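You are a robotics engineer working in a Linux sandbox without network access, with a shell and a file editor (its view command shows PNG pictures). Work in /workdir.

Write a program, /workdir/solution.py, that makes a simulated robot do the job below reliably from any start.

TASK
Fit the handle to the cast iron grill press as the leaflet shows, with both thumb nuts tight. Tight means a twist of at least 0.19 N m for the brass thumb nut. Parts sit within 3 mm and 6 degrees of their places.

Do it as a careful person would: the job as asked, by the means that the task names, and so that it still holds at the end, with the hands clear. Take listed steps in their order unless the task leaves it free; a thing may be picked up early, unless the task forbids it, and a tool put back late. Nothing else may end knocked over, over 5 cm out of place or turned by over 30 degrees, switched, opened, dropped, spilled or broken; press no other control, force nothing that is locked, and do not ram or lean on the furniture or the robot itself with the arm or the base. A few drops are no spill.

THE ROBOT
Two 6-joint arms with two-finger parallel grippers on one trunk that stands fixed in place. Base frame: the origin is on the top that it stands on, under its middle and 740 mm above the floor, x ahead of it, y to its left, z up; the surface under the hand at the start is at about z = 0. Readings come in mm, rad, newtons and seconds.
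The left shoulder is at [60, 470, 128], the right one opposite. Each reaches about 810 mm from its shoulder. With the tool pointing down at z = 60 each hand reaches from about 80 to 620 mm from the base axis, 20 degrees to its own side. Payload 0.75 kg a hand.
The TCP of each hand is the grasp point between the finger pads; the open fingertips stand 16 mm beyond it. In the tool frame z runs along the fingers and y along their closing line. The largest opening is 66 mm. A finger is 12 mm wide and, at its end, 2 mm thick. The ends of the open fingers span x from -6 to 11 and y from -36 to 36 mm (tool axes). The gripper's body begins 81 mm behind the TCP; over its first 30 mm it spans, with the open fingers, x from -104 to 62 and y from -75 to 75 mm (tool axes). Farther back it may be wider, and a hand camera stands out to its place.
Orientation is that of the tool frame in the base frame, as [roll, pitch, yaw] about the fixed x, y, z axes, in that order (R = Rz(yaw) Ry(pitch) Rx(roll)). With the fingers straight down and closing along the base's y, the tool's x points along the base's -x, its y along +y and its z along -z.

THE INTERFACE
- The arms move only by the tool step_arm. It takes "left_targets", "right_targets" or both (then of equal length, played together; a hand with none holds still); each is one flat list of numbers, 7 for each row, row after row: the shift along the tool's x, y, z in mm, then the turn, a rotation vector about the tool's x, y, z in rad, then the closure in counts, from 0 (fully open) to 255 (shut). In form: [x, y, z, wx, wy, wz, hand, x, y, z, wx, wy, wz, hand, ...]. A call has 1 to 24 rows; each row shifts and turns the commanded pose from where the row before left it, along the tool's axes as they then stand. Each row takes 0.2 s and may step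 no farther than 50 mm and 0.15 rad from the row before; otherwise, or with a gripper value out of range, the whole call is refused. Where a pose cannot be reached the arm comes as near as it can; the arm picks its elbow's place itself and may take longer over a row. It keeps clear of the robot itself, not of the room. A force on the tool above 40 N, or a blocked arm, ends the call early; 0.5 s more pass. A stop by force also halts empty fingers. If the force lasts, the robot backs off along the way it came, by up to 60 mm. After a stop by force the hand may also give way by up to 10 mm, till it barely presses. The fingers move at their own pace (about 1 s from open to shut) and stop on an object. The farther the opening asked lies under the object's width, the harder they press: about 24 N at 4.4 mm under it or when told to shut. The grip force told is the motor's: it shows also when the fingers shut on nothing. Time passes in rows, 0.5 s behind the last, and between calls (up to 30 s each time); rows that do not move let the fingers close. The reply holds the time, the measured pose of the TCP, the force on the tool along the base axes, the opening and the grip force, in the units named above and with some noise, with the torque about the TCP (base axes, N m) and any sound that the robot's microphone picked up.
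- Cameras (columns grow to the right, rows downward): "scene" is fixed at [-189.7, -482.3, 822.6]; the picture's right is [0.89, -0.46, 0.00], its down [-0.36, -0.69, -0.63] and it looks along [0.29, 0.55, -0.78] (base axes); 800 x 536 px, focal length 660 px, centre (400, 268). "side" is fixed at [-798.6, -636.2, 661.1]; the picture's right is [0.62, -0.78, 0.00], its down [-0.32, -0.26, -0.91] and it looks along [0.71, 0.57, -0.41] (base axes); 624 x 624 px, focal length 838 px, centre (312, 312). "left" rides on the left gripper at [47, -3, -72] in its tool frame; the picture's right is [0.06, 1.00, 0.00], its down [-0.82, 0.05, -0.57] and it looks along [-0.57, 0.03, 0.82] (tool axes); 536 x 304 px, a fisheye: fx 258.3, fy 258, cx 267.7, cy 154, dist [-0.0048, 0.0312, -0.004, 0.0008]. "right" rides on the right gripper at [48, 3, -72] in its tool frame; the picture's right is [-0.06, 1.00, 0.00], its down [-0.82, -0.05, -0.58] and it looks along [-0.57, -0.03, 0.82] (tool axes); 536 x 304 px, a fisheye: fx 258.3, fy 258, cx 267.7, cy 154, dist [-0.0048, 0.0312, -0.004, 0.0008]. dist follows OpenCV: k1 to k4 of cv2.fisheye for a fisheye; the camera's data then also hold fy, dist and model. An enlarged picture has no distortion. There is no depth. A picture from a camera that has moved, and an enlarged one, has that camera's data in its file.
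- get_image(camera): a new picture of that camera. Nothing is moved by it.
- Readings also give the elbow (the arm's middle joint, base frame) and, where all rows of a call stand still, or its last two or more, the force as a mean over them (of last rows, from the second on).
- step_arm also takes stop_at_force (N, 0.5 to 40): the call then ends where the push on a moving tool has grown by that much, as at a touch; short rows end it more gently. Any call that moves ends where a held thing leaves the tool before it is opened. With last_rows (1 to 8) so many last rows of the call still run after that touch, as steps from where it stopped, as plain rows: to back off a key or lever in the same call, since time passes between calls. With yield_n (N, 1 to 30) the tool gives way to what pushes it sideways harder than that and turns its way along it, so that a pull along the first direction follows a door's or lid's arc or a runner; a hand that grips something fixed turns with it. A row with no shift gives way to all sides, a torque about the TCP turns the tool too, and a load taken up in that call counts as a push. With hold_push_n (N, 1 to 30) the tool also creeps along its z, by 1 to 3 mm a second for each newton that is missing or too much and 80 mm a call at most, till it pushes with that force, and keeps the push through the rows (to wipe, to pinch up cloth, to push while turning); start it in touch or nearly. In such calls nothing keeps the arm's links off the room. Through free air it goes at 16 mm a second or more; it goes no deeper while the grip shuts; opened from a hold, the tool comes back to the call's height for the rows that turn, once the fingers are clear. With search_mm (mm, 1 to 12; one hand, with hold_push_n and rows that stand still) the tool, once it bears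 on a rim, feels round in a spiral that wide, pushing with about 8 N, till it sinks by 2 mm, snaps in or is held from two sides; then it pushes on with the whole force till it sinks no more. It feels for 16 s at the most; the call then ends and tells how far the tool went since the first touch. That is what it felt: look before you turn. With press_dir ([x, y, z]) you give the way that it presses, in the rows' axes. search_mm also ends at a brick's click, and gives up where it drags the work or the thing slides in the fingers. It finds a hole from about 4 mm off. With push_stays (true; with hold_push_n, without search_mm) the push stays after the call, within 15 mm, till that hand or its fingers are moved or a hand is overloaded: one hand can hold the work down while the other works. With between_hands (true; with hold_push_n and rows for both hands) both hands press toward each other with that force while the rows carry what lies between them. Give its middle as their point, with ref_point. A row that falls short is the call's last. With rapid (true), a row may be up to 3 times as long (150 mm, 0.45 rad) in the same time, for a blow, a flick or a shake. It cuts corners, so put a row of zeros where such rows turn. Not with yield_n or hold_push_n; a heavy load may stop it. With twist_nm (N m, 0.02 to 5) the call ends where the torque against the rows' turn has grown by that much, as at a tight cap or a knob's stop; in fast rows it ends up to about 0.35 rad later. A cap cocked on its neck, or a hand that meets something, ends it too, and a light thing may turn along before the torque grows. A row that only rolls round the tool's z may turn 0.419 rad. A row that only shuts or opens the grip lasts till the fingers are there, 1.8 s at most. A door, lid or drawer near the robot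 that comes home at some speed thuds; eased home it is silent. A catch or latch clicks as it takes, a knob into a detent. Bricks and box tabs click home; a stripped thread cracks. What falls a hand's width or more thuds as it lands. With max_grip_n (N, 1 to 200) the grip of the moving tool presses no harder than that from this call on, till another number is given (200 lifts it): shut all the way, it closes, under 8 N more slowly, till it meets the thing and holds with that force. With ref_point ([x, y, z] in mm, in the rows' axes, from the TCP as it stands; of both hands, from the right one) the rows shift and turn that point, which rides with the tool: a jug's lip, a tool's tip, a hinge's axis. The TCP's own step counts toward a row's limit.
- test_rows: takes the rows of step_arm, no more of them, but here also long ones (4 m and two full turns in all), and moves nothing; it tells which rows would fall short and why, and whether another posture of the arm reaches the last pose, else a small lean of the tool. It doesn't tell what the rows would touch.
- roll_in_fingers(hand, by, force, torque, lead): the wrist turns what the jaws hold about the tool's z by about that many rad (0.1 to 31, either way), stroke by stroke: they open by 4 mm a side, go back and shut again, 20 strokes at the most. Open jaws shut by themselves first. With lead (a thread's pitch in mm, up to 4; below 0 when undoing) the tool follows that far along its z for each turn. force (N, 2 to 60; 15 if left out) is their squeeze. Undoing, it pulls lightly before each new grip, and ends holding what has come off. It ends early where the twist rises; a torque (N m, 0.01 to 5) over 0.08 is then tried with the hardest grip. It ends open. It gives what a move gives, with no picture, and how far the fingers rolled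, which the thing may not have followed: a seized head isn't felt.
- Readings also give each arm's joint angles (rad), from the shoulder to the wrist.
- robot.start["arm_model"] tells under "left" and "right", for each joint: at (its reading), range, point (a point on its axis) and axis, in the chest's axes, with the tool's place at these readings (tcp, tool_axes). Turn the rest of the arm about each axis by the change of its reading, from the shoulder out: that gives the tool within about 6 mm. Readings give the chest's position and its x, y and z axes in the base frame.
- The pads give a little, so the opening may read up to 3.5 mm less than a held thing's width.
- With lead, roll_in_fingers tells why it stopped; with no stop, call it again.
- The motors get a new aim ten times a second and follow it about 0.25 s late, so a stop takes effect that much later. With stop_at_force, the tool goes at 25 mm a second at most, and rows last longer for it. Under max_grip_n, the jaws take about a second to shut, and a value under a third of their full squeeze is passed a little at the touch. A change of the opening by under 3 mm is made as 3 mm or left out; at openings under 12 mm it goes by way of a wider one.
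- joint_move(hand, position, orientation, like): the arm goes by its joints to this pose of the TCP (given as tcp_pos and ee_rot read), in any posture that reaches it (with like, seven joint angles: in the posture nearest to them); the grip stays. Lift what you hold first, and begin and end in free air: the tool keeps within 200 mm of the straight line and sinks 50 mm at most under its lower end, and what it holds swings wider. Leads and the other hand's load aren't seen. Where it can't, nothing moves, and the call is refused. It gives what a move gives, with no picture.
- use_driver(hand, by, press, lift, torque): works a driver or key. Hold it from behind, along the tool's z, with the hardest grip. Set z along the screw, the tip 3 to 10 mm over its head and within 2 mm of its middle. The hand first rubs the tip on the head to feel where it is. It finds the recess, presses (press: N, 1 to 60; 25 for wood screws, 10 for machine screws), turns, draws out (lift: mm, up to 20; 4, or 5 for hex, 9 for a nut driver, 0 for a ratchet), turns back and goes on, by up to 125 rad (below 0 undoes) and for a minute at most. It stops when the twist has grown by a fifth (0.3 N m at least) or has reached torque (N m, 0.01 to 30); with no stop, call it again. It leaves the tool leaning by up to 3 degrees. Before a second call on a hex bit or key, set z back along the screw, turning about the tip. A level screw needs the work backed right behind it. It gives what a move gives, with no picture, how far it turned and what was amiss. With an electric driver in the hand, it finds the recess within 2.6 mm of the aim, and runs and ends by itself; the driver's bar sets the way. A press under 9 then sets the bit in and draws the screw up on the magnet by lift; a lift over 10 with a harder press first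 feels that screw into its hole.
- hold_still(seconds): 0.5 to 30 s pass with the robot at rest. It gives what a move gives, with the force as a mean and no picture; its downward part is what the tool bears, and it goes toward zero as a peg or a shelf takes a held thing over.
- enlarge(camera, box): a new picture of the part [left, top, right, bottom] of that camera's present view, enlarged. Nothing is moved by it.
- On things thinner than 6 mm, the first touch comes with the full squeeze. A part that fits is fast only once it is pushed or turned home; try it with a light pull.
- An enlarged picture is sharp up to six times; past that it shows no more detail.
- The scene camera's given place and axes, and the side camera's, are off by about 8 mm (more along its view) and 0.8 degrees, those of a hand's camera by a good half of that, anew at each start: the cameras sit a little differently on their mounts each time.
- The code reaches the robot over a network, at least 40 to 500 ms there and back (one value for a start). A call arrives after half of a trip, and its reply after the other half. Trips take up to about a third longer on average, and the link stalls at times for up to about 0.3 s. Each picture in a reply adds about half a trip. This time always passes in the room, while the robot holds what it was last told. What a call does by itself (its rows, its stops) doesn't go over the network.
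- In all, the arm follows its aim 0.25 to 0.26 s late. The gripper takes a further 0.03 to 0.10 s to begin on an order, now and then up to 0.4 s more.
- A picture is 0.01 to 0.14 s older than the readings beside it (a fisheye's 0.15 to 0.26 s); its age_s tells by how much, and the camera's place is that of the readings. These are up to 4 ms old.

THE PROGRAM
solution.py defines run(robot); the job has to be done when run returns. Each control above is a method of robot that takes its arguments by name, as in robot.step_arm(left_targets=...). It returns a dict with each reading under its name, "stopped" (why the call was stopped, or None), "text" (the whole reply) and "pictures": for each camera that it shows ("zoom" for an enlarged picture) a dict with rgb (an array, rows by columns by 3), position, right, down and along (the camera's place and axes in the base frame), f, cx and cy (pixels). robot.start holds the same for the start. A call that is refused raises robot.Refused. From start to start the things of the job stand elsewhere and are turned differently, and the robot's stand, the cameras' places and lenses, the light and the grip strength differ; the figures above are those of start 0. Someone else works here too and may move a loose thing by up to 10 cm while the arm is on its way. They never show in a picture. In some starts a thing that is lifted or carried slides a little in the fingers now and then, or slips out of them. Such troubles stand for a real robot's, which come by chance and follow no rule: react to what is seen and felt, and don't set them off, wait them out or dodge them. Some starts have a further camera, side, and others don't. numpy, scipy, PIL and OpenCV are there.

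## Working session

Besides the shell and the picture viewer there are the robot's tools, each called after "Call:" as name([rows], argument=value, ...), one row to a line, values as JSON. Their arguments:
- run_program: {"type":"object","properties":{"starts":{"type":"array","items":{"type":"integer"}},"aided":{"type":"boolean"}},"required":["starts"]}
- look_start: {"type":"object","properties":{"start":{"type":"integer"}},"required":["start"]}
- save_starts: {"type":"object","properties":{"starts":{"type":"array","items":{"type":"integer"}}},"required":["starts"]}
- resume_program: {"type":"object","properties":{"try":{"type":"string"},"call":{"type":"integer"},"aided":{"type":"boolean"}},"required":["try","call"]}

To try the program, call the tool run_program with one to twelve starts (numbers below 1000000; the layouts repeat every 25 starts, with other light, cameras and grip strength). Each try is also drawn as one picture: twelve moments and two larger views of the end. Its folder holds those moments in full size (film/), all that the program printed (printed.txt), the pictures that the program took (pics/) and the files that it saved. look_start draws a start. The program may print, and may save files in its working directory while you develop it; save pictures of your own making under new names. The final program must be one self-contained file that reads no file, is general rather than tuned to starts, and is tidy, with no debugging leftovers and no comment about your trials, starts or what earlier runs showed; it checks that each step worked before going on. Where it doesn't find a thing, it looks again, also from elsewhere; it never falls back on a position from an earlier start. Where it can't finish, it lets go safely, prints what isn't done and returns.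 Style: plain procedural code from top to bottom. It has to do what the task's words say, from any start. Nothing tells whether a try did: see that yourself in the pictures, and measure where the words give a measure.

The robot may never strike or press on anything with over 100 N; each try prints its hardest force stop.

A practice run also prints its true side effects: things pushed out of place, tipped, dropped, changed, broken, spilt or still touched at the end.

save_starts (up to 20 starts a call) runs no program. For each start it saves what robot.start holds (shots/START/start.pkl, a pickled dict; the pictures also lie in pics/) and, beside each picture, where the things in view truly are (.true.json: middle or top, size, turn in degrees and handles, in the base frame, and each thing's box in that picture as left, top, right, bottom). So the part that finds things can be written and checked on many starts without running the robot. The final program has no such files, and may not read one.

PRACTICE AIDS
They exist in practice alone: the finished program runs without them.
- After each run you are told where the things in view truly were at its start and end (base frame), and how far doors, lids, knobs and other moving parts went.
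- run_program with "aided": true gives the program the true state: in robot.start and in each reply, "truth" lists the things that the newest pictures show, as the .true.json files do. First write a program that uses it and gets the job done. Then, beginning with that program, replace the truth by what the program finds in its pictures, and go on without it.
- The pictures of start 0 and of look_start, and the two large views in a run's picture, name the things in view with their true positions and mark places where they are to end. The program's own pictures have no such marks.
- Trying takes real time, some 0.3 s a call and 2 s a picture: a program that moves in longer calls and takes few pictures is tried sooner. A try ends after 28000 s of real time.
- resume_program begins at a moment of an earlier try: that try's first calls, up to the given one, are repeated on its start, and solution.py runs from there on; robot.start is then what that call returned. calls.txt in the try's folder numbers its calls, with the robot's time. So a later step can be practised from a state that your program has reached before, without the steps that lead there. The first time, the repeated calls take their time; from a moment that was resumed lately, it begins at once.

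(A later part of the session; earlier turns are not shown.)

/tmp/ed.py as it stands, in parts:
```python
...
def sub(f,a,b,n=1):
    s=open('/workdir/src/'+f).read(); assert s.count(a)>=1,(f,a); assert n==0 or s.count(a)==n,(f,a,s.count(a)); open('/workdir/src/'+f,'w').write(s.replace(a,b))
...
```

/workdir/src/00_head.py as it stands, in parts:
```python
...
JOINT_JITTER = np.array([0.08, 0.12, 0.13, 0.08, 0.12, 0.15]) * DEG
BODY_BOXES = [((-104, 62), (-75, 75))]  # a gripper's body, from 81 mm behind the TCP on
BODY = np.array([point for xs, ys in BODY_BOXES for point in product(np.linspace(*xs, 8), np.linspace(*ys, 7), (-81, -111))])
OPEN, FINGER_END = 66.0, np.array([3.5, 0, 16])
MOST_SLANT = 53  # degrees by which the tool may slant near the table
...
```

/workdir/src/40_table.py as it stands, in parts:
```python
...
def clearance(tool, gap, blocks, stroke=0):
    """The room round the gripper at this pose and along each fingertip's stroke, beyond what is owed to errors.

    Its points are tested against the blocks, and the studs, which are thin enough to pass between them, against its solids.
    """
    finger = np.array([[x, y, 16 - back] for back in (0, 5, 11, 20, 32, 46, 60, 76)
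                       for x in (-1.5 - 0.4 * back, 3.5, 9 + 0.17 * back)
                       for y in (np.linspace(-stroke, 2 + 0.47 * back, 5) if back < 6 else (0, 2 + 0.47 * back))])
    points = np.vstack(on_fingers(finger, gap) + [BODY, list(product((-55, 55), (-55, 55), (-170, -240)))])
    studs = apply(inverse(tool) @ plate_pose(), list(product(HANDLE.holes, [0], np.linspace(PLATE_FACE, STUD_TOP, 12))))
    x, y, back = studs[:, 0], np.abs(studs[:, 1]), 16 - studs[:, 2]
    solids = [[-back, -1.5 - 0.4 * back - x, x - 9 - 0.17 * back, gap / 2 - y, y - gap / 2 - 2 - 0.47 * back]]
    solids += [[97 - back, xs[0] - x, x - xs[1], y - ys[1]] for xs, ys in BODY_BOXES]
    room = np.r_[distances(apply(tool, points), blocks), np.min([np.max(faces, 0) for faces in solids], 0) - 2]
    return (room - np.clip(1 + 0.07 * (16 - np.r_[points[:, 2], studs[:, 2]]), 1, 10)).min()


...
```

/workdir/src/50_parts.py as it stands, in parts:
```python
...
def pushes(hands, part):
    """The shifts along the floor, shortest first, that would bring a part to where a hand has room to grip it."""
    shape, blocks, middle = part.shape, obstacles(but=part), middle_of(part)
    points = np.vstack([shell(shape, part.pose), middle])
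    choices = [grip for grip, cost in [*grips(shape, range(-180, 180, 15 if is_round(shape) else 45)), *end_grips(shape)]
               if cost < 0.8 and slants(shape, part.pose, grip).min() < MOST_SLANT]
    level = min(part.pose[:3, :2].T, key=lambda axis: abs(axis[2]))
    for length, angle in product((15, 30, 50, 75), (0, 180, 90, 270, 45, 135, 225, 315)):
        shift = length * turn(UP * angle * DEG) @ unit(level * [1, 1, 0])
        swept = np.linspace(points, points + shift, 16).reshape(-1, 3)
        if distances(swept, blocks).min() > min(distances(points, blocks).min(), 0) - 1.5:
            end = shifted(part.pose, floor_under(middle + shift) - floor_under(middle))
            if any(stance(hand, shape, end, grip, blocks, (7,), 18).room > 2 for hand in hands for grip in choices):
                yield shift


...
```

```bash
cd /workdir && cat src/70_job.py; cat dev/feas2.py dev/mk.sh dev/mocks.sh dev/clean.py dev/e15.py
```

```text
# ---------------------------------------------------------------- setting parts over the studs

def fine(shape):
    return tolerances(0.4, 1.8, 0.7, 3 if is_round(shape) else 0.4)


def has_slid(hand):
    """Measure the held part anew. Tells by how many mm it has moved in the fingers."""
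    before = S.held[hand].pose
    measure_held(hand)
    return np.linalg.norm((S.held[hand].pose - before)[:3, 3])


def enter(hand, stud, turned, aside):
    """Put the held part's holes on the studs' tips, aiming so far aside. False if it doesn't go down."""
    part = S.held[hand]

    def tool(height):
        return seat(stud, height) @ pose([*aside, 0], turned) @ inverse(part.pose)

    move(hand, tool(STUD_TOP + 6), pace=7)
    for _ in range(3):
        miss = settle(hand, tool(STUD_TOP + 4), part.pose[:3, 3], fine(part.shape))
        note("settled", round(miss, 1), pose_error(hand, tool(STUD_TOP + 4), part.pose[:3, 3]) * [1, 1, 1, 57, 57, 57])
        if has_slid(hand) < 1:
            break
    nudge(hand, tool(NUT_REST), part.pose[:3, 3], fine(part.shape))
    slid = has_slid(hand)
    error = pose_error(hand, tool(NUT_REST), part.pose[:3, 3])
    note("entered", error * [1, 1, 1, 57, 57, 57], round(slid, 1), S.reply[hand + "_force"])
    return error[2] > -3.5 and np.hypot(*error[:2]) < 3


def set_on(hand, stud, z):
    """Bring the held part over its stud or studs, and lower it to this height."""
    part = S.held[hand]
    measure_held(hand)
    way = stance(hand, part.shape, seat(stud, z), inverse(part.pose), obstacles(), (4.5,))
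    note("over", round(way.room, 1), round(way.merit, 1), np.degrees(yaw_and_lean(way.tool)) if way.room > -99 else "")
    if way.room < -2:
        raise Mishap(f"the {part.shape.name} can't be brought to its place as it is held")
    sight(hand, (stud,) if stud else (1, -1), way.tool)
    measure_held(hand)

    def tool(height):
        return seat(stud, height) @ pose(rotation=way.turned) @ inverse(part.pose)

    S.tried.append((part.shape, stud))
    move(hand, tool(STUD_TOP + 20), pace=10)
    for aside in ((0, 0), (1.5, 0), (-1.5, 0), (0, 1.5), (0, -1.5)):
        if enter(hand, stud, way.turned, aside):
            move(hand, tool(z), pace=4)
            note("lowered", pose_error(hand, tool(z), part.pose[:3, 3]) * [1, 1, 1, 57, 57, 57], S.reply[hand + "_force"])
            if pose_error(hand, tool(z), part.pose[:3, 3])[2] > -5:
                return
        rise(hand, STUD_TOP + 6 - (tool_now(hand) @ part.pose)[2, 3])
    raise Mishap(f"the {part.shape.name} did not go down over the stud")


def seen_on(hand, shape, stud, z, spread=3):
    """The pose of a part that should sit at about this height on its stud or studs; None if it isn't seen there."""
    T = seat(stud, z)
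    view = take_close(hand, apply(T, UP * shape.top), 1.2 * shape.half[0] + 20)
    fit = fit_part(view, view.log, shape, inverse(camera_pose(view)) @ T, (2, 2, spread, 0.01, 0.01, 0.5), 5)
    note("   on", shape.name, fit.x[:3] + UP * z, round(fit.share, 2), fit.count)
    return T @ fit.change if fit.share > 0.5 and fit.count > 25 and np.abs(fit.x[:3]).max() < 5 else None


def is_on(hand, shape, stud, z):
    """Look from above whether a part sits on its stud or studs."""
    forget(PLACE, (2, 2, 0.5 * DEG))
    if not look_at_stud(hand, stud, pose(rotation=pointing(0, 15 * DEG))):
        find_plate(hand)
        look_at_stud(hand, stud, pose(rotation=pointing(0, 15 * DEG)))
    return seen_on(hand, shape, stud, z) is not None


def mount(shape, stud, z):
    """Set a part over a stud, or over both, to rest at this height. One that has slipped may already be there."""
    if (shape, stud) not in S.tried or not is_on(S.working, shape, stud, z):
        hand = fetch(shape, seat(stud, z))
        set_on(hand, stud, z)
        let_go(hand)
        rise(hand, 45)
        if seen_on(hand, shape, stud, z) is None:
            raise Mishap(f"the {shape.name} is not seen in its place")
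    S.mounted.append((shape, stud, z))


# ---------------------------------------------------------------- the nuts

def nut_grip(hand, centre, yaw):
    """The tool's pose round a nut with this middle, from straight above or as nearly so as the arm can."""
    pads, R = np.r_[centre[:2], max(centre[2] + 7, NUT_SEAT + 8)], pointing(yaw)
    tool = pose(pads - R @ NUT_PADS, R)
    return tipped(hand, tool, pads, np.array([0, 1, 0]), 9) @ tool


def take_nut(hand, stud, z, spread):
    """Measure a nut between the open fingers, and shut them round its axis. Tells its height."""
    T = seen_on(hand, NUT, stud, z, spread)
    if T is None:
        raise Mishap("a nut is not where it was")
    S.state[PLACE][:2] += 0.5 * (T - seat(stud, 0))[:2, 3]
    tool = nut_grip(hand, T[:3, 3], yaw_and_lean(tool_now(hand))[0])
    miss = settle(hand, tool, NUT_PADS, tolerances(0.7, 1.2, 1.2, 10), tries=4)
    set_fingers(hand, 0)
    note("  took", round(miss, 1), pose_error(hand, tool, NUT_PADS) * [1, 1, 1, 57, 57, 57], finger_gap(hand))
    if not holds(hand, NUT):
        raise Mishap("the fingers did not shut on a nut as they should")
    return T[2, 3]


def release_nut(hand, wrist):
    """Open the fingers and turn the wrist back to this angle."""
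    set_fingers(hand, NUT_GAP)
    if S.stopped:
        pin(hand)
    roll(hand, wrist - wrist_angle(hand))


def twisted(hand, by, pace, torque):
    """Turn the held nut on. True if the twist rose by this torque."""
    roll(hand, by, pace, twist_nm=torque)
    S.stopped = bool(S.reply["stopped"])
    return "torque grew" in S.reply["text"]


def screw_down(stud):
    """Run a nut down its stud, stroke by stroke, and tighten it."""
    hand, z = best_hand(seat(stud, 0)), S.nut_height.get(stud, NUT_REST)
    tool = nut_grip(hand, seat(stud, z)[:3, 3], 0)
    forget(PLACE, (2, 2, 0.5 * DEG))
    if not look_at_stud(hand, stud, tool):
        find_plate(hand)
        look_at_stud(hand, stud, tool)
    set_fingers(hand, NUT_GAP)
    T = seen_on(hand, NUT, stud, z)
    if T is None:
        raise Mishap("a nut is not on its stud")
    tool = nut_grip(hand, T[:3, 3], 0)
    note("screw", hand, stud, np.degrees(yaw_and_lean(tool)))
    move(hand, shifted(tool, UP * 25), pace=10)
    settle(hand, shifted(tool, UP * 25), NUT_PADS, tolerances(1.2, 3, 1.5, 5), tries=4)
    move(hand, tool, pace=6)
    square = wrist_angle(hand)
    roll(hand, -STROKE / 2 - square)
    for _ in range(16):
        z = S.nut_height[stud] = take_nut(hand, stud, z, 1.5)
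        if twisted(hand, STROKE, 0.41 if z > NUT_SEAT + 1.5 else 0.24, 0.14):
            break
        release_nut(hand, -STROKE / 2)
        z = max(z - STROKE / (2 * np.pi), NUT_SEAT)
    if z > NUT_SEAT + 2:
        raise Mishap("a nut does not run down its stud")
    for torque in TIGHT * np.array([1.25, 1.25, 1.15, 1.15, 1.05, 1.05]):
        release_nut(hand, square - 0.25)
        take_nut(hand, stud, NUT_SEAT, 0.3)
        if twisted(hand, 0.5, 0.05, float(torque)):
            note("TIGHT", torque)
            set_fingers(hand, NUT_GAP)
            return climb(hand)
    raise Mishap("a nut did not take the twist asked for")


# ---------------------------------------------------------------- the job

def leave_off():
    """Get the hand that is at work empty and clear of the table."""
    hand = S.working
    if hand in S.held:
        climb(hand)
        put_down(hand, S.held[hand].origin)
    elif hand and S.grip[hand] == 255:
        let_go(hand)
    if hand:
        climb(hand)


def persist(step, *arguments):
    """Do a step, and begin it anew after a mishap."""
    for attempt in range(8):
        try:
            if attempt:
                leave_off()
            return step(*arguments)
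        except (Mishap, S.robot.Refused) as mishap:
            trouble = mishap
            note("MISHAP", mishap)
    raise Unfinished(trouble)


def prepare():
    """Find the plate, calibrate both hands by it, and look over the table. Each attempt begins with another camera."""
    for hand in HANDS:
        park(hand)
    camera = S.cameras.pop(0)
    S.cameras.append(camera)
    if camera in HANDS:
        travel(camera, pose([240, SIDE[camera] * 170, 300], pointing(SIDE[camera] * 70 * DEG)))
    places = spot_plate(take(camera))
    if not places:
        raise Mishap("the plate was not found")
    S.state[PLACE], S.leaflet, views = places[0], None, []
    forget(PLACE, (20, 20, 0.1))
    for hand in HANDS[::-1]:
        views += calibrate(hand)
        S.leaflet = find_leaflet(views)
        fit_fingers(hand)
        for spot in search_spots(hand)[:3]:
            look_over(spot, 330)
    S.origin = S.state[PLACE].copy()


STEPS = [("find the plate", prepare), ("bring the plate within reach", bring_within_reach),
         ("set the first standoff", mount, STANDOFF, 1, STANDOFF_SEAT),
         ("set the second standoff", mount, STANDOFF, -1, STANDOFF_SEAT),
         ("set the handle", mount, HANDLE, 0, HANDLE_SEAT),
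         ("set the first nut", mount, NUT, 1, NUT_REST),
         ("set the second nut", mount, NUT, -1, NUT_REST),
         ("tighten the first nut", screw_down, 1), ("tighten the second nut", screw_down, -1)]


def run(robot):
    begin(robot)
    left_to_do = list(STEPS)
    try:
        while left_to_do:
            persist(*left_to_do[0][1:])
            left_to_do.pop(0)
        print("The handle is fitted and both nuts are tight.")
    except Unfinished as trouble:
        print(f"Stopped because {trouble}. Not done:", ", ".join(step[0] for step in left_to_do))
    try:
        persist(leave_off)
        persist(park, S.working or "left")
    except Unfinished as trouble:
        print(f"The hand is not clear because {trouble}.")


import sys; sys.path.insert(0,'/workdir/dev')
from lay import *
import off
off.__dict__['note']=lambda *a:None
def prep(n):
    setup(n); S.loose=[p for i,p in enumerate(S.loose) if sum(q.shape is p.shape for q in S.loose[:i])<(1 if p.shape is HANDLE else 2)]
    for _ in range(5):
        b=plan_pull()
        if b is None: break
        S.state[PLACE]=dict(pulls(S.state[PLACE].copy(),b[0],loose_blocks()+surroundings()))[b[1]]
def case(seed):
    rng=np.random.default_rng(seed); n=seed%25; prep(n)
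    shape=[STANDOFF,STANDOFF,STANDOFF,NUT,NUT,HANDLE][rng.integers(6)]; second=rng.integers(2)
    order=[(STANDOFF,1,16),(STANDOFF,-1,16),(HANDLE,0,52),(NUT,1,80),(NUT,-1,80)]; k={STANDOFF:second,HANDLE:2,NUT:3+second}[shape]
    S.mounted=order[:k]
    for sh,_,_ in order[:k+1]:
        c=[p for p in S.loose if p.shape is sh]
        if c: part=c[rng.integers(len(c))]; S.loose=[p for p in S.loose if p is not part]
    goal=seat(*order[k][1:]); s=rng.random(); near=middle_of(part)*s+(1-s)*goal[:3,3]; blocks=things()
    tilt=rng.choice({'nut':[0,90,90,180,180],'standoff':[0,90,90,90,90],'handle':[0,0,90]}[shape.name])
    def place(xy,yaw): return pose(floor_under(np.r_[xy,0]))@lying(shape,tilt,yaw)
    def free(T): return distances(np.vstack([shell(shape,T),apply(T,UP*shape.top/2),*[shell(shape,T@pose(UP*shape.top*f)@np.diag([1,1,.01,1])) for f in np.arange(.1,1,.1)*(shape is not NUT)+.6*(shape is NUT)]]),blocks).min()>-0.4
    for _ in range(2000):
        xy=near[:2]+rng.normal(0,30,2); yaw=rng.uniform(0,7)
        if free(place(xy,yaw)): break
    rolled=False
    if tilt==90 and is_round(shape) and rng.random()<0.6:
        d=turn(UP*yaw)[:2,0]
        for _ in range(60):
            if not free(place(xy+d,yaw)):
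                rolled=True
                for _ in range(40*(shape is STANDOFF)):
                    c=[(xy+turn(UP*y)[:2,0]*.5,y) for y in yaw+np.array([2,-2,4,-4])*DEG]; c=[x for x in c if free(place(*x))]
                    if c: xy,yaw=c[0]
                break
            xy=xy+d
    part=SimpleNamespace(shape=shape,pose=place(xy,yaw),score=2); S.loose.append(part)
    return part,goal,f'{seed} {shape.name} {tilt} {middle_of(part).round()} yaw {round(yaw/DEG)%360} {"rolled" if rolled else ""}'
def solve(part,goal):
    out=[]
    for _ in range(8):
        side=middle_of(part)[1]; hands=sorted((h for h in HANDS if SIDE[h]*side>-140),key=lambda h:-SIDE[h]*side)
        for h in hands:
            way=plan(h,part,part.pose,goal)
            if way: return out+[f'direct {h[0]} {way.room:.1f} {np.degrees(yaw_and_lean(way.tool)).round()}']
        a=plan_aside(hands,part,goal)
        sw=(not a or a[1].room<0.3 and _<3) and plan_push(hands,part)
        if sw:
            d=(sw[2]-sw[1])[:3,3]; L=max(l for l in (15,30,50,75) if l<np.linalg.norm(d)-5); m=middle_of(part)
            part.pose=shifted(part.pose,floor_under(m+unit(d)*L)-floor_under(m)); out.append(f'PUSH({a and round(a[1].room,1)}) {sw[0][0]} {L} slant {np.degrees(np.arccos(-sw[1][2,2])):.0f} z {apply(sw[1],FINGER_END)[2]:.0f}'); continue
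        if not a: return out+['FAIL']
        h,way,spot=a
        t=round(np.degrees(np.arccos(spot[2,2]))); out.append(f'{h[0]} {way.room:.1f} {"end" if abs(way.grip[2,1])>.7 else ""} {np.degrees(yaw_and_lean(way.tool)).round()} ->{t}')
        part.pose=spot if t!=42 else flat_pose(*spot[:2,3],yaw_of(spot),floor_under(spot[:3,3])[2])
    return out+['LOOP']
if __name__=='__main__':
    for seed in eval(sys.argv[1]):
        part,goal,txt=case(seed); t=time.time(); print(txt,solve(part,goal),round(time.time()-t),flush=True)
#!/bin/bash
# usage: [CK=checkpoint.pkl] mk.sh experiment.py  -> solution.py with logging
cd /workdir; cat src/[0-9]*.py dev/log.py "$@" > solution.py
if [ -n "$CK" ]; then python3 -c "
import pickle,base64,zlib,sys
d=pickle.load(open('$CK','rb'))
for v in d['lens'].values(): v.whole=None; v.log=v.log*0
print('CK=',repr(base64.b64encode(zlib.compress(pickle.dumps(d)))))" >> solution.py; fi
python3 -m py_compile solution.py && date
#!/bin/bash
# usage: mocks.sh "0 1 2" seed slips
cd /workdir; echo $1 | tr ' ' '\n' | xargs -P2 -I{} bash -c "echo {} \$(timeout 270 python3 dev/mock.py {} $2 $3 2>&1 | tail -4 | cut -c1-110 | tr '\n' '|')"
"""build solution.py from src without the development notes"""
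import glob,re,ast,sys
s=''.join(open(f).read() for f in sorted(glob.glob('/workdir/src/[0-9]*.py')))
out=[l for l in s.split('\n') if not re.search(r'\bnote\(',l)]
s='\n'.join(out).rstrip('\n')+'\n'
s=re.sub(r'\n+(# -{20,})',r'\n\n\n\1',s); s=re.sub(r'\n{4,}','\n\n\n',s)
ast.parse(s); open(sys.argv[1] if sys.argv[1:] else '/workdir/solution.py','w').write(s); print(len(s.split('\n')),'lines')
rng=np.random.default_rng(int(time.time()*1000)%10**6)
WHO={'standoff':2,'handle':0,'nut':2}
_set_on=set_on
def set_on(hand,stud,z):
    """practice: open the fingers on the way now and then"""
    global play
    part=S.held[hand]; name=part.shape.name
    if not WHO[name]: return _set_on(hand,stud,z)
    WHO[name]-=1
    climb(hand); S.held.pop(hand); here=tool_now(hand); old=play
    def p(hand,rows,end,**o):
        rows=np.reshape(rows,(-1,7)); k=rng.integers(max(1,len(rows)-4)); rows[k:,6]=40; S.grip[hand]=40; S.k=k/max(1,len(rows)-3)
        return old(hand,rows.ravel().tolist(),end,**o)
    target=viewpoint(hand,seat(stud,STUD_TOP)[:3,3],rng.uniform(-1,1),rng.uniform(0,.5),150,12,())
    play=p
    try: move(hand,target)
    finally: play=old
    S.checked=[]; S.drops,S.just_dropped=[tool_now(hand)[:3,3]*[1,1,0]],True
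    raise Mishap('DROP '+name)
```

```bash
cd /workdir && cat dev/g6.py dev/feas4.py dev/ed.py; ls runs/027*; cat src/30_pictures.py | head -120
```

```text
import sys; sys.path.insert(0,'/workdir/dev')
from ck import *
load_ck('/workdir/runs/026_start516/ck_prep.pkl'); out,S.state=pickle.load(open('/workdir/runs/027_start516/views.pkl','rb'))
fs=sorted(glob.glob('/workdir/runs/027_start516/pics/*zoom.png'))[-4:]; ims=[]
B=eval(sys.argv[1])
for (v,T,gap),f in zip(out,fs):
    im=np.array(Image.open(f).convert('RGB')); k=800/im.shape[0]; im=cv2.resize((255*(im/255)**0.6).astype(np.uint8),None,fx=k,fy=k,interpolation=cv2.INTER_CUBIC)
    def ln(a,b,c): uv=((project(v,apply(T,[a,b]))+.5)*k).astype(int); cv2.line(im,tuple(uv[0].tolist()),tuple(uv[1].tolist()),c,1,cv2.LINE_AA)
    for bx in B:
        C=list(product(*bx))
        for a in C:
            for b in C:
                if a<b and sum(x!=y for x,y in zip(a,b))==1: ln(a,b,(0,255,0))
    for s in (1,-1):
        for fx,fy in product((0,1),(0,1)):
            P=[[(9+.17*b) if fx else (-1.5-.4*b), s*(gap/2+fy*(2+.47*b)),16-b] for b in (0,76)]; ln(*P,(255,0,0))
    ims.append(im)
mont(ims,2,1,'/tmp/m.png')
import sys; sys.path.insert(0,'/workdir/dev')
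from feas2 import *
def picture(part,txt,extra=()):
    im=np.full((400,400,3),255,np.uint8); c=middle_of(part)
    def px(p): return np.round(np.c_[200-(p[:,1]-c[1])*2,200-(p[:,0]-c[0])*2]).astype(np.int32)
    for into,half in things(but=part):
        P=apply(inverse(into),half*np.array(list(product((1,-1),repeat=3))))
        if P[:,2].max()>200 and half[0]==310: P=P[P[:,2]<0.5]; 
        cv2.polylines(im,[cv2.convexHull(px(P))],True,(0,0,0) if P[:,2].max()>30 else (150,150,255),1)
    for p in px(shell(part.shape,part.pose)): cv2.circle(im,tuple(map(int,p)),1,(255,0,0),-1)
    for pts,col in extra:
        for p in px(pts): cv2.circle(im,tuple(map(int,p)),1,col,-1)
    cv2.putText(im,txt[:44],(3,14),0,0.45,(0,120,0)); cv2.rectangle(im,(0,0),(399,399),(0,0,0)); return im
if __name__=='__main__':
    ims=[]
    for seed in eval(sys.argv[1]):
        part,goal,txt=case(seed); ims.append(picture(part,txt))
    mont(ims,4,1,'/tmp/m.png')
import re,sys
def sub(f,a,b,n=1):
    s=open('/workdir/src/'+f).read(); assert s.count(a)>=1,(f,a); assert n==0 or s.count(a)==n,(f,a,s.count(a)); open('/workdir/src/'+f,'w').write(s.replace(a,b))
def fn(f,name,new):
    """replace a whole top-level function"""
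    s=open('/workdir/src/'+f).read(); m=re.search(r'^def %s\(.*?(?=^def |^# ---|^[A-Z_]+ = |\Z)'%name,s,re.S|re.M); assert m,(f,name)
    open('/workdir/src/'+f,'w').write(s[:m.start()]+(new.strip('\n')+'\n\n\n' if new.strip() else '')+s[m.end():])
calls.txt
film
film.png
log.pkl
notes.txt
pics
printed.txt
solution.py
views.pkl
watchdog.txt
# ---------------------------------------------------------------- pictures

# One finger as its camera sees it, in the tool's frame, y from the pad outward.
FINGER_TIP = np.array([[12.3, 11.4, -4], [9.0, 0, 16.3], [-1.4, 0, 16.3], [-9.5, 2.05, -4]])
FINGER_SHADOW = np.array([[11, -1, 17.5], [-2, -1.5, 16.5], [-30, 6, -55], [-30, 20, -75], [15, 100, -62],
                          [21, 52, -36], [17, 25, -25], [15, 21, -20]])


def given_pose(picture):
    return from_axes(picture["position"], [picture["right"], picture["down"], picture["along"]])


def camera_on_tool(hand, state):
    error = state[SLOT[hand]][MOUNT]
    return pose(S.mount[hand][:3, 3] + error[:3], turn(error[3:]) @ S.mount[hand][:3, :3])


def camera_pose(view, state=None):
    if view.hand is None:
        return view.given
    state = S.state if state is None else state
    return true_pose(view.hand, view.q, state) @ camera_on_tool(view.hand, state)


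def pixels(view, points):
    """Where points, given in the camera's own frame, show in the picture."""
    off = np.hypot(points[..., 0], points[..., 1])[..., None] + 1e-9
    if view.dist is None:
        size = off / np.maximum(points[..., 2:], 1e-3)
    else:
        angle = np.minimum(np.arctan2(off, points[..., 2:]), 1.6)
        size = angle * np.polyval([*view.dist[::-1], 1], angle ** 2)
    return np.clip(points[..., :2] / off * size * view.focal + view.centre, -9999, 9999)


def project(view, points):
    return pixels(view, apply(inverse(camera_pose(view)), points))


def sample(image, uv):
    """The image's values at a grid of pixels; NaN outside it."""
    return cv2.remap(image, uv.astype(np.float32), None, cv2.INTER_LINEAR, borderValue=[np.nan] * 4)


def on_fingers(points, gap):
    """Points of one finger on both fingers."""
    return [(points + [0, gap / 2, 0]) * [1, side, 1] for side in (1, -1)]


def blank_out(view, corners):
    """Mark as unseen what lies behind a polygon given in the tool's frame."""
    border = np.linspace(corners, np.roll(corners, -1, 0), 8, axis=1).reshape(-1, 3)
    uv = pixels(view, apply(inverse(camera_on_tool(view.hand, S.state)), border))
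    view.log[cv2.fillPoly(np.zeros(view.log.shape[:2], np.uint8), [uv.astype(np.int32)], 1) > 0] = np.nan


def blank_out_part(view, part):
    points, normals = outline(part.shape.half, part.shape.corner, 5)
    low, high = (apply(part.pose, points + 1.5 * normals + UP * z) for z in (-1, part.shape.top + 1))
    for corners in (high, *np.stack([low, high, np.roll(high, 1, 0), np.roll(low, 1, 0)], 1)):
        blank_out(view, corners)


def blank_out_mounted(view):
    """Mark as unseen the parts that are on the plate already, and what lies behind them."""
    for shape, stud, z in S.mounted:
        blank_out_part(view, SimpleNamespace(shape=shape, pose=inverse(true_pose(view.hand, view.q)) @ seat(stud, z)))


def shows(view, points):
    return np.isfinite(sample(view.log, project(view, points)[None])).all()


def make_view(picture, hand=None):
    view = SimpleNamespace(hand=hand, given=given_pose(picture), dist=picture.get("dist"),
                           focal=np.array([picture["f"], picture.get("fy", picture["f"])]),
                           centre=np.array([picture["cx"], picture["cy"]]) - 0.5)
    view.whole = np.log(cv2.GaussianBlur(picture["rgb"].astype(np.float32), (0, 0), 0.8) + 15)
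    view.log = view.whole.copy()
    if hand:
        view.q = solve_joints(hand, view.given @ inverse(S.mount[hand]), S.joints[hand], true=False)[0]
        view.gap = finger_gap(hand)
        for finger in on_fingers(FINGER_SHADOW, view.gap):
            blank_out(view, finger)
        if hand in S.held:
            blank_out_part(view, S.held[hand])
    return view


def take(camera, box=None):
    """A picture, or a part of it enlarged. It is older than its readings, so the hand has to have come to rest."""
    if camera not in HANDS:
        return make_view(call("get_image", camera=camera)["pictures"][camera])
    for _ in range(4):
        reply = call("enlarge", camera=camera, box=box) if box else call("get_image", camera=camera)
        view, before = make_view(reply["pictures"]["zoom" if box else camera], camera), tool_now(camera)
        S.joints[camera] = view.q
        creep = np.linalg.norm(apply(tool_now(camera) - before, UP * 80))
        if creep > 0.3: note("   creep", round(creep, 2))
        if creep < 0.8:
            break
    return view


def take_close(hand, centre, radius):
    """An enlarged picture round a place, as far as the hand's camera sees it."""
    lens = S.lens[hand]
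    seen = apply(inverse(tool_now(hand) @ camera_on_tool(hand, S.state)), centre)
    rows, columns = lens.log.shape[:2]
    half = int(np.clip(lens.focal[0] * np.arctan2(radius, np.linalg.norm(seen)), 45, rows / 2))
    u, v = np.clip(pixels(lens, seen), half, [columns - half, rows - half]).astype(int).tolist()
    return take(hand, [u - half, v - half, u + half, v + half])


def find_edges(image, uv, normals, reach, least):
    """The offsets along the normals at which the image changes most steeply, and which of them count.

    In a grey image only a rise counts, in a coloured one any change.
    """
    steps = np.arange(-reach - 3, reach + 3.1, 0.5)
```

```bash
cd /workdir && python3 dev/g6.py "[((-24,24),(-75,75),(-97,-74)),((24,62),(-16,16),(-100,-66)),((-40,24),(-32,32),(-140,-74)),((-106,-40),(-28,28),(-140,-90))]"
```

```text
(no output)
```

View /tmp/m.png

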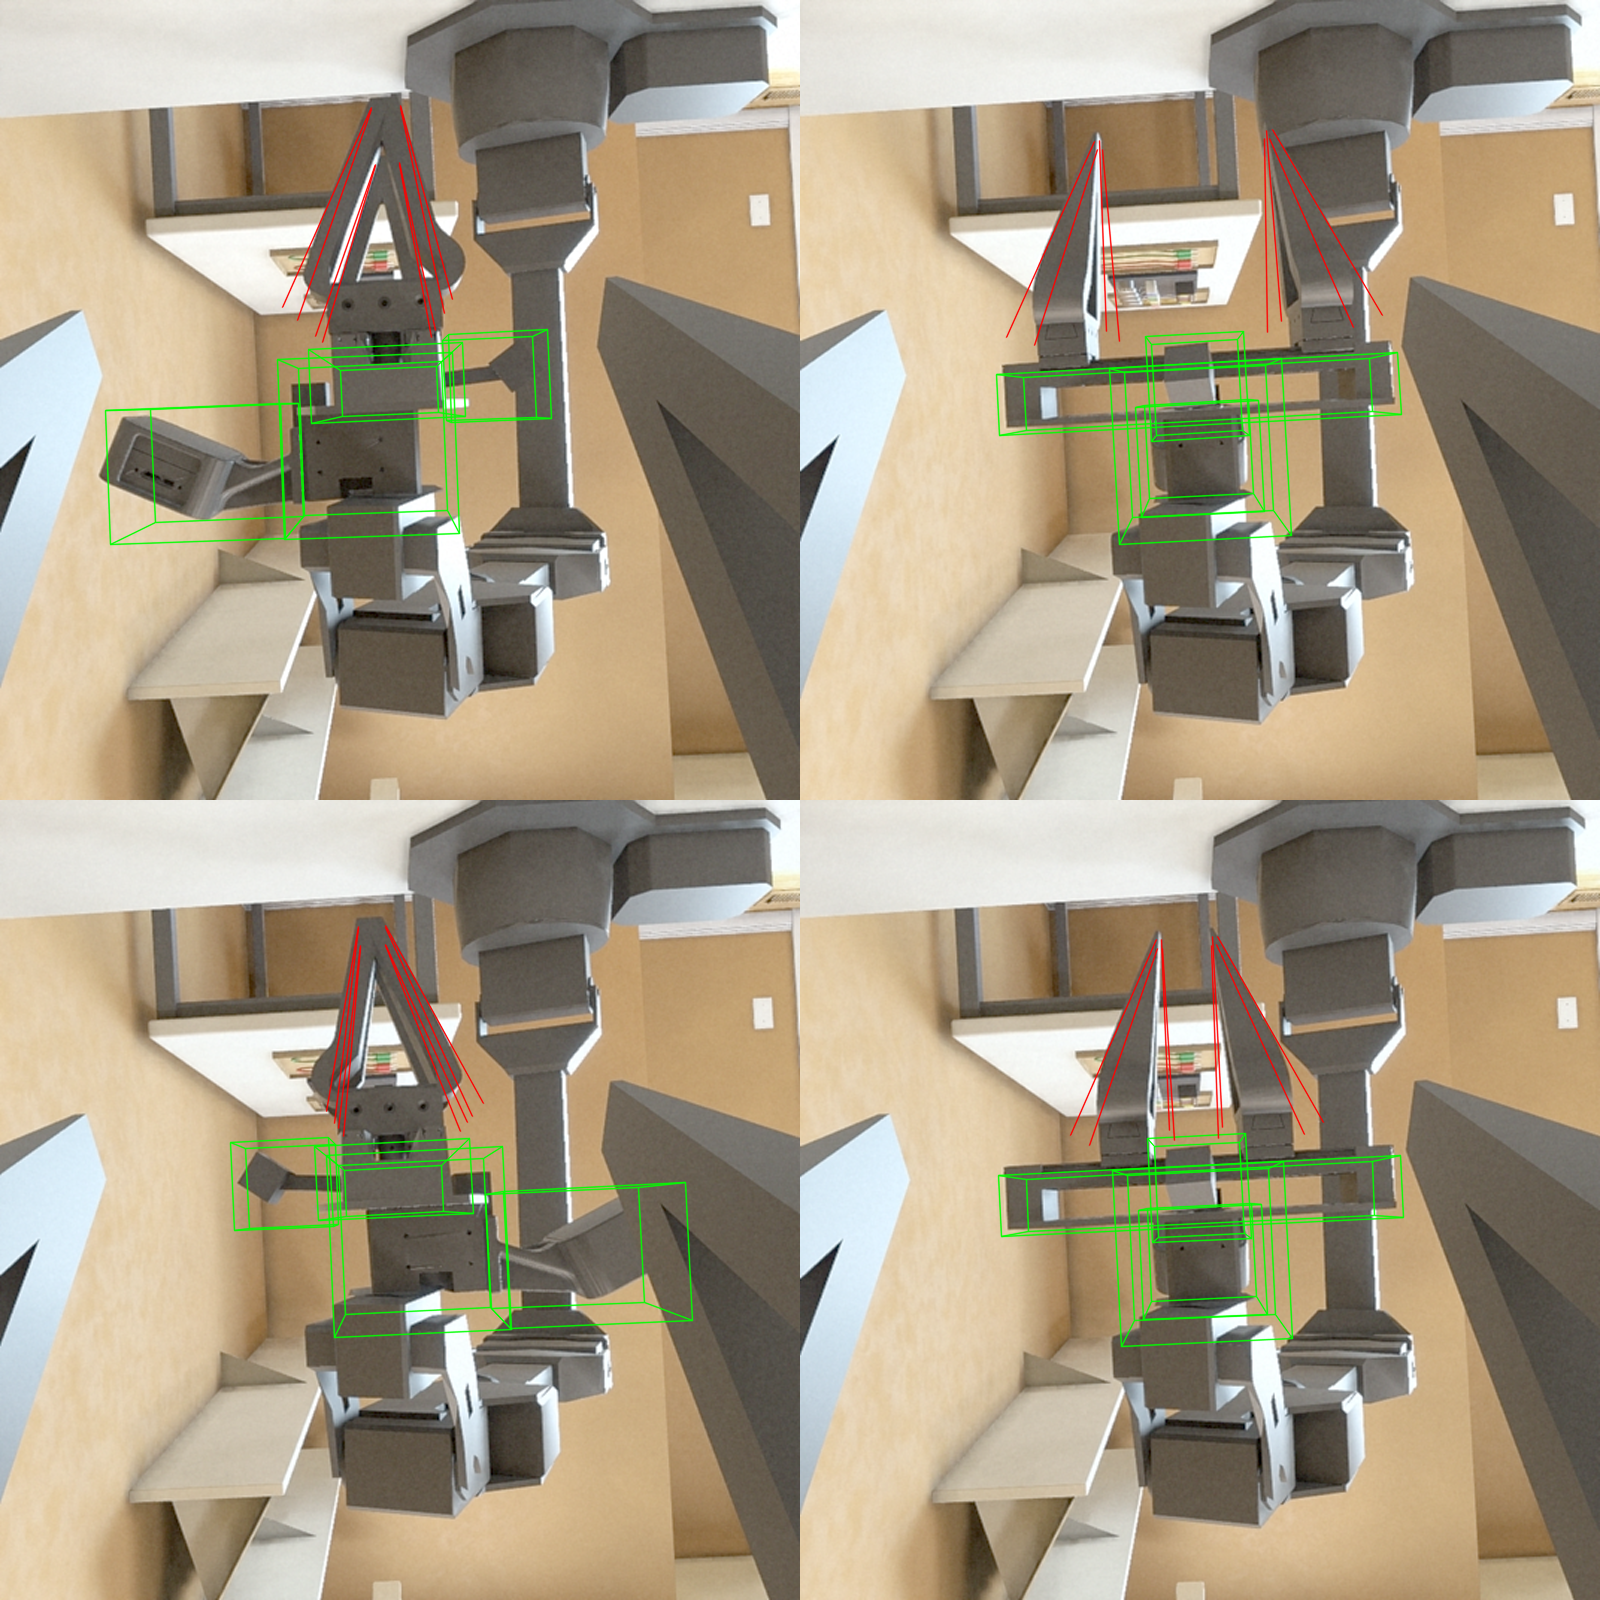

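```bash
cd /workdir && cat > /tmp/p.py <<'E'
import sys; sys.path.insert(0,'/workdir/dev')
from ed import *
sub('00_head.py','''BODY_BOXES = [((-104, 62), (-75, 75))]  # a gripper's body, from 81 mm behind the TCP on
BODY = np.array([point for xs, ys in BODY_BOXES for point in product(np.linspace(*xs, 8), np.linspace(*ys, 7), (-81, -111))])
''','''# A gripper's rail, camera and bracket: from and to which x, half the width, and the z of the front.
BODY_BOXES = [(-24, 24, 75, -75), (-40, 62, 20, -71), (-106, 24, 28, -91)]
BODY = np.array([point for low, high, half, front in BODY_BOXES for point in product(
    np.linspace(low, high, (high - low) // 20 + 2), np.linspace(-half, half, half // 10 + 1), (front, front - 32))])
''')
sub('40_table.py',"solids += [[97 - back, xs[0] - x, x - xs[1], y - ys[1]] for xs, ys in BODY_BOXES]","solids += [[studs[:, 2] - front, low - x, x - high, y - half] for low, high, half, front in BODY_BOXES]")
sub('40_table.py',"x - 9 - 0.17 * back, gap / 2 - y","x - 9 - 0.2 * back, gap / 2 - y")
sub('40_table.py',"3.5, 9 + 0.17 * back)","3.5, 9 + 0.2 * back)")
sub('40_table.py',"for back in (0, 5, 11, 20, 32, 46, 60, 76)","for back in (0, 5, 11, 20, 32, 46, 62)")
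sub('50_parts.py',"if cost < 0.8 and slants","if cost <= 1 and slants")
sub('50_parts.py',"(7,), 18).room > 2 for","(4.5,), 18).room > 1.2 for")
E
python3 /tmp/p.py; cat dev/lay.py | head -40; (python3 dev/feas2.py "[11,36,49,61,68,113,116,172,59,73,13,66,23,47]" > /tmp/a.txt 2>&1 & python3 dev/feas2.py "[119,121,160,100,106,127,152,153,173,178,143,179,181]" > /tmp/b.txt 2>&1; wait); cat /tmp/a.txt /tmp/b.txt
```

```text
import sys,time; sys.path.insert(0,'/workdir/dev')
from ck import *
def setup(n):
    offline(n); TR=truths(n); T={t['name']:t for t in TR}
    p=T['grill press plate']; S.state[PLACE]=[*p['centre'][:2],np.radians(p['yaw'])]; S.origin=S.state[PLACE].copy()
    L=T.get('grill press leaflet') or {'centre':[{20:400,21:367,22:390,23:400,24:400}[n],-50],'yaw':-90}
    b=np.radians(L['yaw']+90); foot=np.array(L['centre'][:2])-96.5*np.array([np.cos(b),np.sin(b)]); S.leaflet=(flat_pose(*foot,b),235)
    for t in TR:
        if 'tray' in t['name']: S.trays['left' if 'handle' in t['name'] else 'right']=flat_pose(*t['centre'][:2],np.radians(t['yaw']))
    for t in TR:
        for sh in (HANDLE,STANDOFF,NUT):
            if sh.name in t['name'] and 'tray' not in t['name']: S.loose.append(SimpleNamespace(shape=sh,pose=flat_pose(*t['centre'][:2],np.radians(t['yaw']),t['foot_top_z'][0]),score=2))
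if __name__=='__main__':
  for n in range(int(sys.argv[1]),25,2):
    for off in (0,1.3):
        setup(n); sg=1
        for h in HANDS:
            m=margin_above(h,plate_pose()); S.state[SLOT[h]][0]=off*DEG
            if margin_above(h,plate_pose())>m: S.state[SLOT[h]][0]*=-1
        seq=[]; t=time.time()
        for _ in range(5):
            b=plan_pull()
            if b is None: break
            seq.append(b); S.state[PLACE]=dict(pulls(S.state[PLACE].copy(),b[0],loose_blocks()+surroundings()))[b[1]]
        d=S.state[PLACE]-S.origin; t=time.time()-t
        part=[p for p in S.loose if p.shape is HANDLE][0]; S.loose=[p for p in S.loose if p.shape is not STANDOFF]
        way=plan('left',part,part.pose,seat(0,HANDLE_SEAT))
        print(n,off,seq,'moved',round(np.hypot(*d[:2])),round(d[2]/DEG),'studs',[round(margin_above(best_hand(seat(s,0)),seat(s,0))) for s in (1,-1)],'midL',round(margin_above('left',plate_pose())),'handle',way and (round(way.merit,1),np.degrees(yaw_and_lean(way.tool)).round()),round(t,1))
11 standoff 90 [131.  12.   8.] yaw 342 rolled ['FAIL'] 17
36 standoff 90 [104. 264.  12.] yaw 99 rolled ['PUSH(None) l 15 slant 18 z 17', 'l 1.0  [ 9. 38.] ->0', 'direct l 5.5 [-15.  30.]'] 13
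49 standoff 90 [71. 45.  8.] yaw 5  ['l 2.6 end [ 5. 30.] ->90', 'direct l 1.6 [-90. -52.]'] 3
61 standoff 90 [62. 52.  8.] yaw 77  ['direct r 1.5 [167. -38.]'] 0
68 standoff 90 [107. 130.   8.] yaw 278  ['PUSH(None) l 30 slant 18 z 13', 'l 1.7  [-172.  -26.] ->90', 'l 1.5  [90. 38.] ->0', 'direct l 5.5 [-0. 30.]'] 19
113 standoff 0 [ 86. -34.  18.] yaw 41  ['direct r 5.5 [176. -30.]'] 0
116 standoff 90 [114. 183.  12.] yaw 182 rolled ['PUSH(None) l 15 slant 18 z 17', 'l 2.5 end [ 2. 15.] ->90', 'direct l 1.6 [-90. -52.]'] 11
172 standoff 90 [183. 100.  12.] yaw 158  ['PUSH(None) l 15 slant 0 z 17', 'l 1.5 end [-22.   0.] ->90', 'direct l 1.6 [-90. -52.]'] 16
59 nut 180 [147. -29.  20.] yaw 2  ['FAIL'] 28
73 nut 180 [177. -78.  20.] yaw 343  ['FAIL'] 33
13 handle 90 [127. 125.  19.] yaw 12  ['PUSH(None) l 30 slant 18 z 18', 'l 4.1 end [12.  0.] ->42', 'direct l 5.5 [-18.  18.]'] 6
66 handle 90 [154. -58.  27.] yaw 41  ['PUSH(None) r 15 slant 0 z 26', 'r 1.3 end [-139.    0.] ->42', 'direct r 5.5 [11.  0.]'] 6
23 standoff 90 [124. -52.   8.] yaw 340 rolled ['r 2.7 end [160. -15.] ->90', 'direct r 1.6 [ 90. -52.]'] 4
47 standoff 90 [54. 85.  8.] yaw 83 rolled ['l -3.1  [-7. 27.] ->90', 'direct l 1.5 [ 90. -45.]'] 13
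119 standoff 90 [132. 157.   8.] yaw 0 rolled ['l -4.3 end [180. -15.] ->90', 'direct l 1.6 [-90. -52.]'] 11
121 standoff 90 [ 76. 152.  12.] yaw 270 rolled ['PUSH(-3.1) l 15 slant 18 z 17', 'l 1.1  [ 0. 38.] ->0', 'direct l 4.5 [15. 18.]'] 20
160 standoff 90 [124.  82.   8.] yaw 104 rolled ['PUSH(-3.1) l 75 slant 35 z 13', 'l 1.5  [-166.  -45.] ->90', 'direct l 1.6 [-90. -52.]'] 37
100 nut 90 [135. -35.  24.] yaw 317  ['FAIL'] 20
106 nut 180 [194. -43.  20.] yaw 131  ['FAIL'] 42
127 nut 180 [ 82. -85.   8.] yaw 25  ['FAIL'] 13
152 nut 0 [134. -86.  20.] yaw 6  ['FAIL'] 28
153 nut 90 [133. -51.  24.] yaw 155  ['FAIL'] 18
173 nut 180 [156. -76.  20.] yaw 318  ['FAIL'] 22
178 nut 90 [196. -49.  24.] yaw 322  ['FAIL'] 25
143 handle 90 [186.  21.  27.] yaw 354  ['PUSH(None) l 30 slant 0 z 26', 'l 1.3 end [-6. -0.] ->42', 'direct l 5.5 [-66.  18.]'] 6
179 handle 90 [ 59. 218.  19.] yaw 157  ['PUSH(None) l 50 slant 50 z 18', 'l 1.7 end [-23.   0.] ->42', 'direct l 5.5 [-23.  18.]'] 5
181 nut 180 [ 230. -152.    8.] yaw 135  ['r 2.5  [135.  -0.] ->180', 'r 1.3  [ 0. 38.] ->90', 'direct r 3.4 [-60. -39.]'] 22
```

```bash
cd /workdir && python3 dev/feas4.py "[11,47,119,59,73,100,106,127,152,153,173,178]"
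```

```text
(no output)
```

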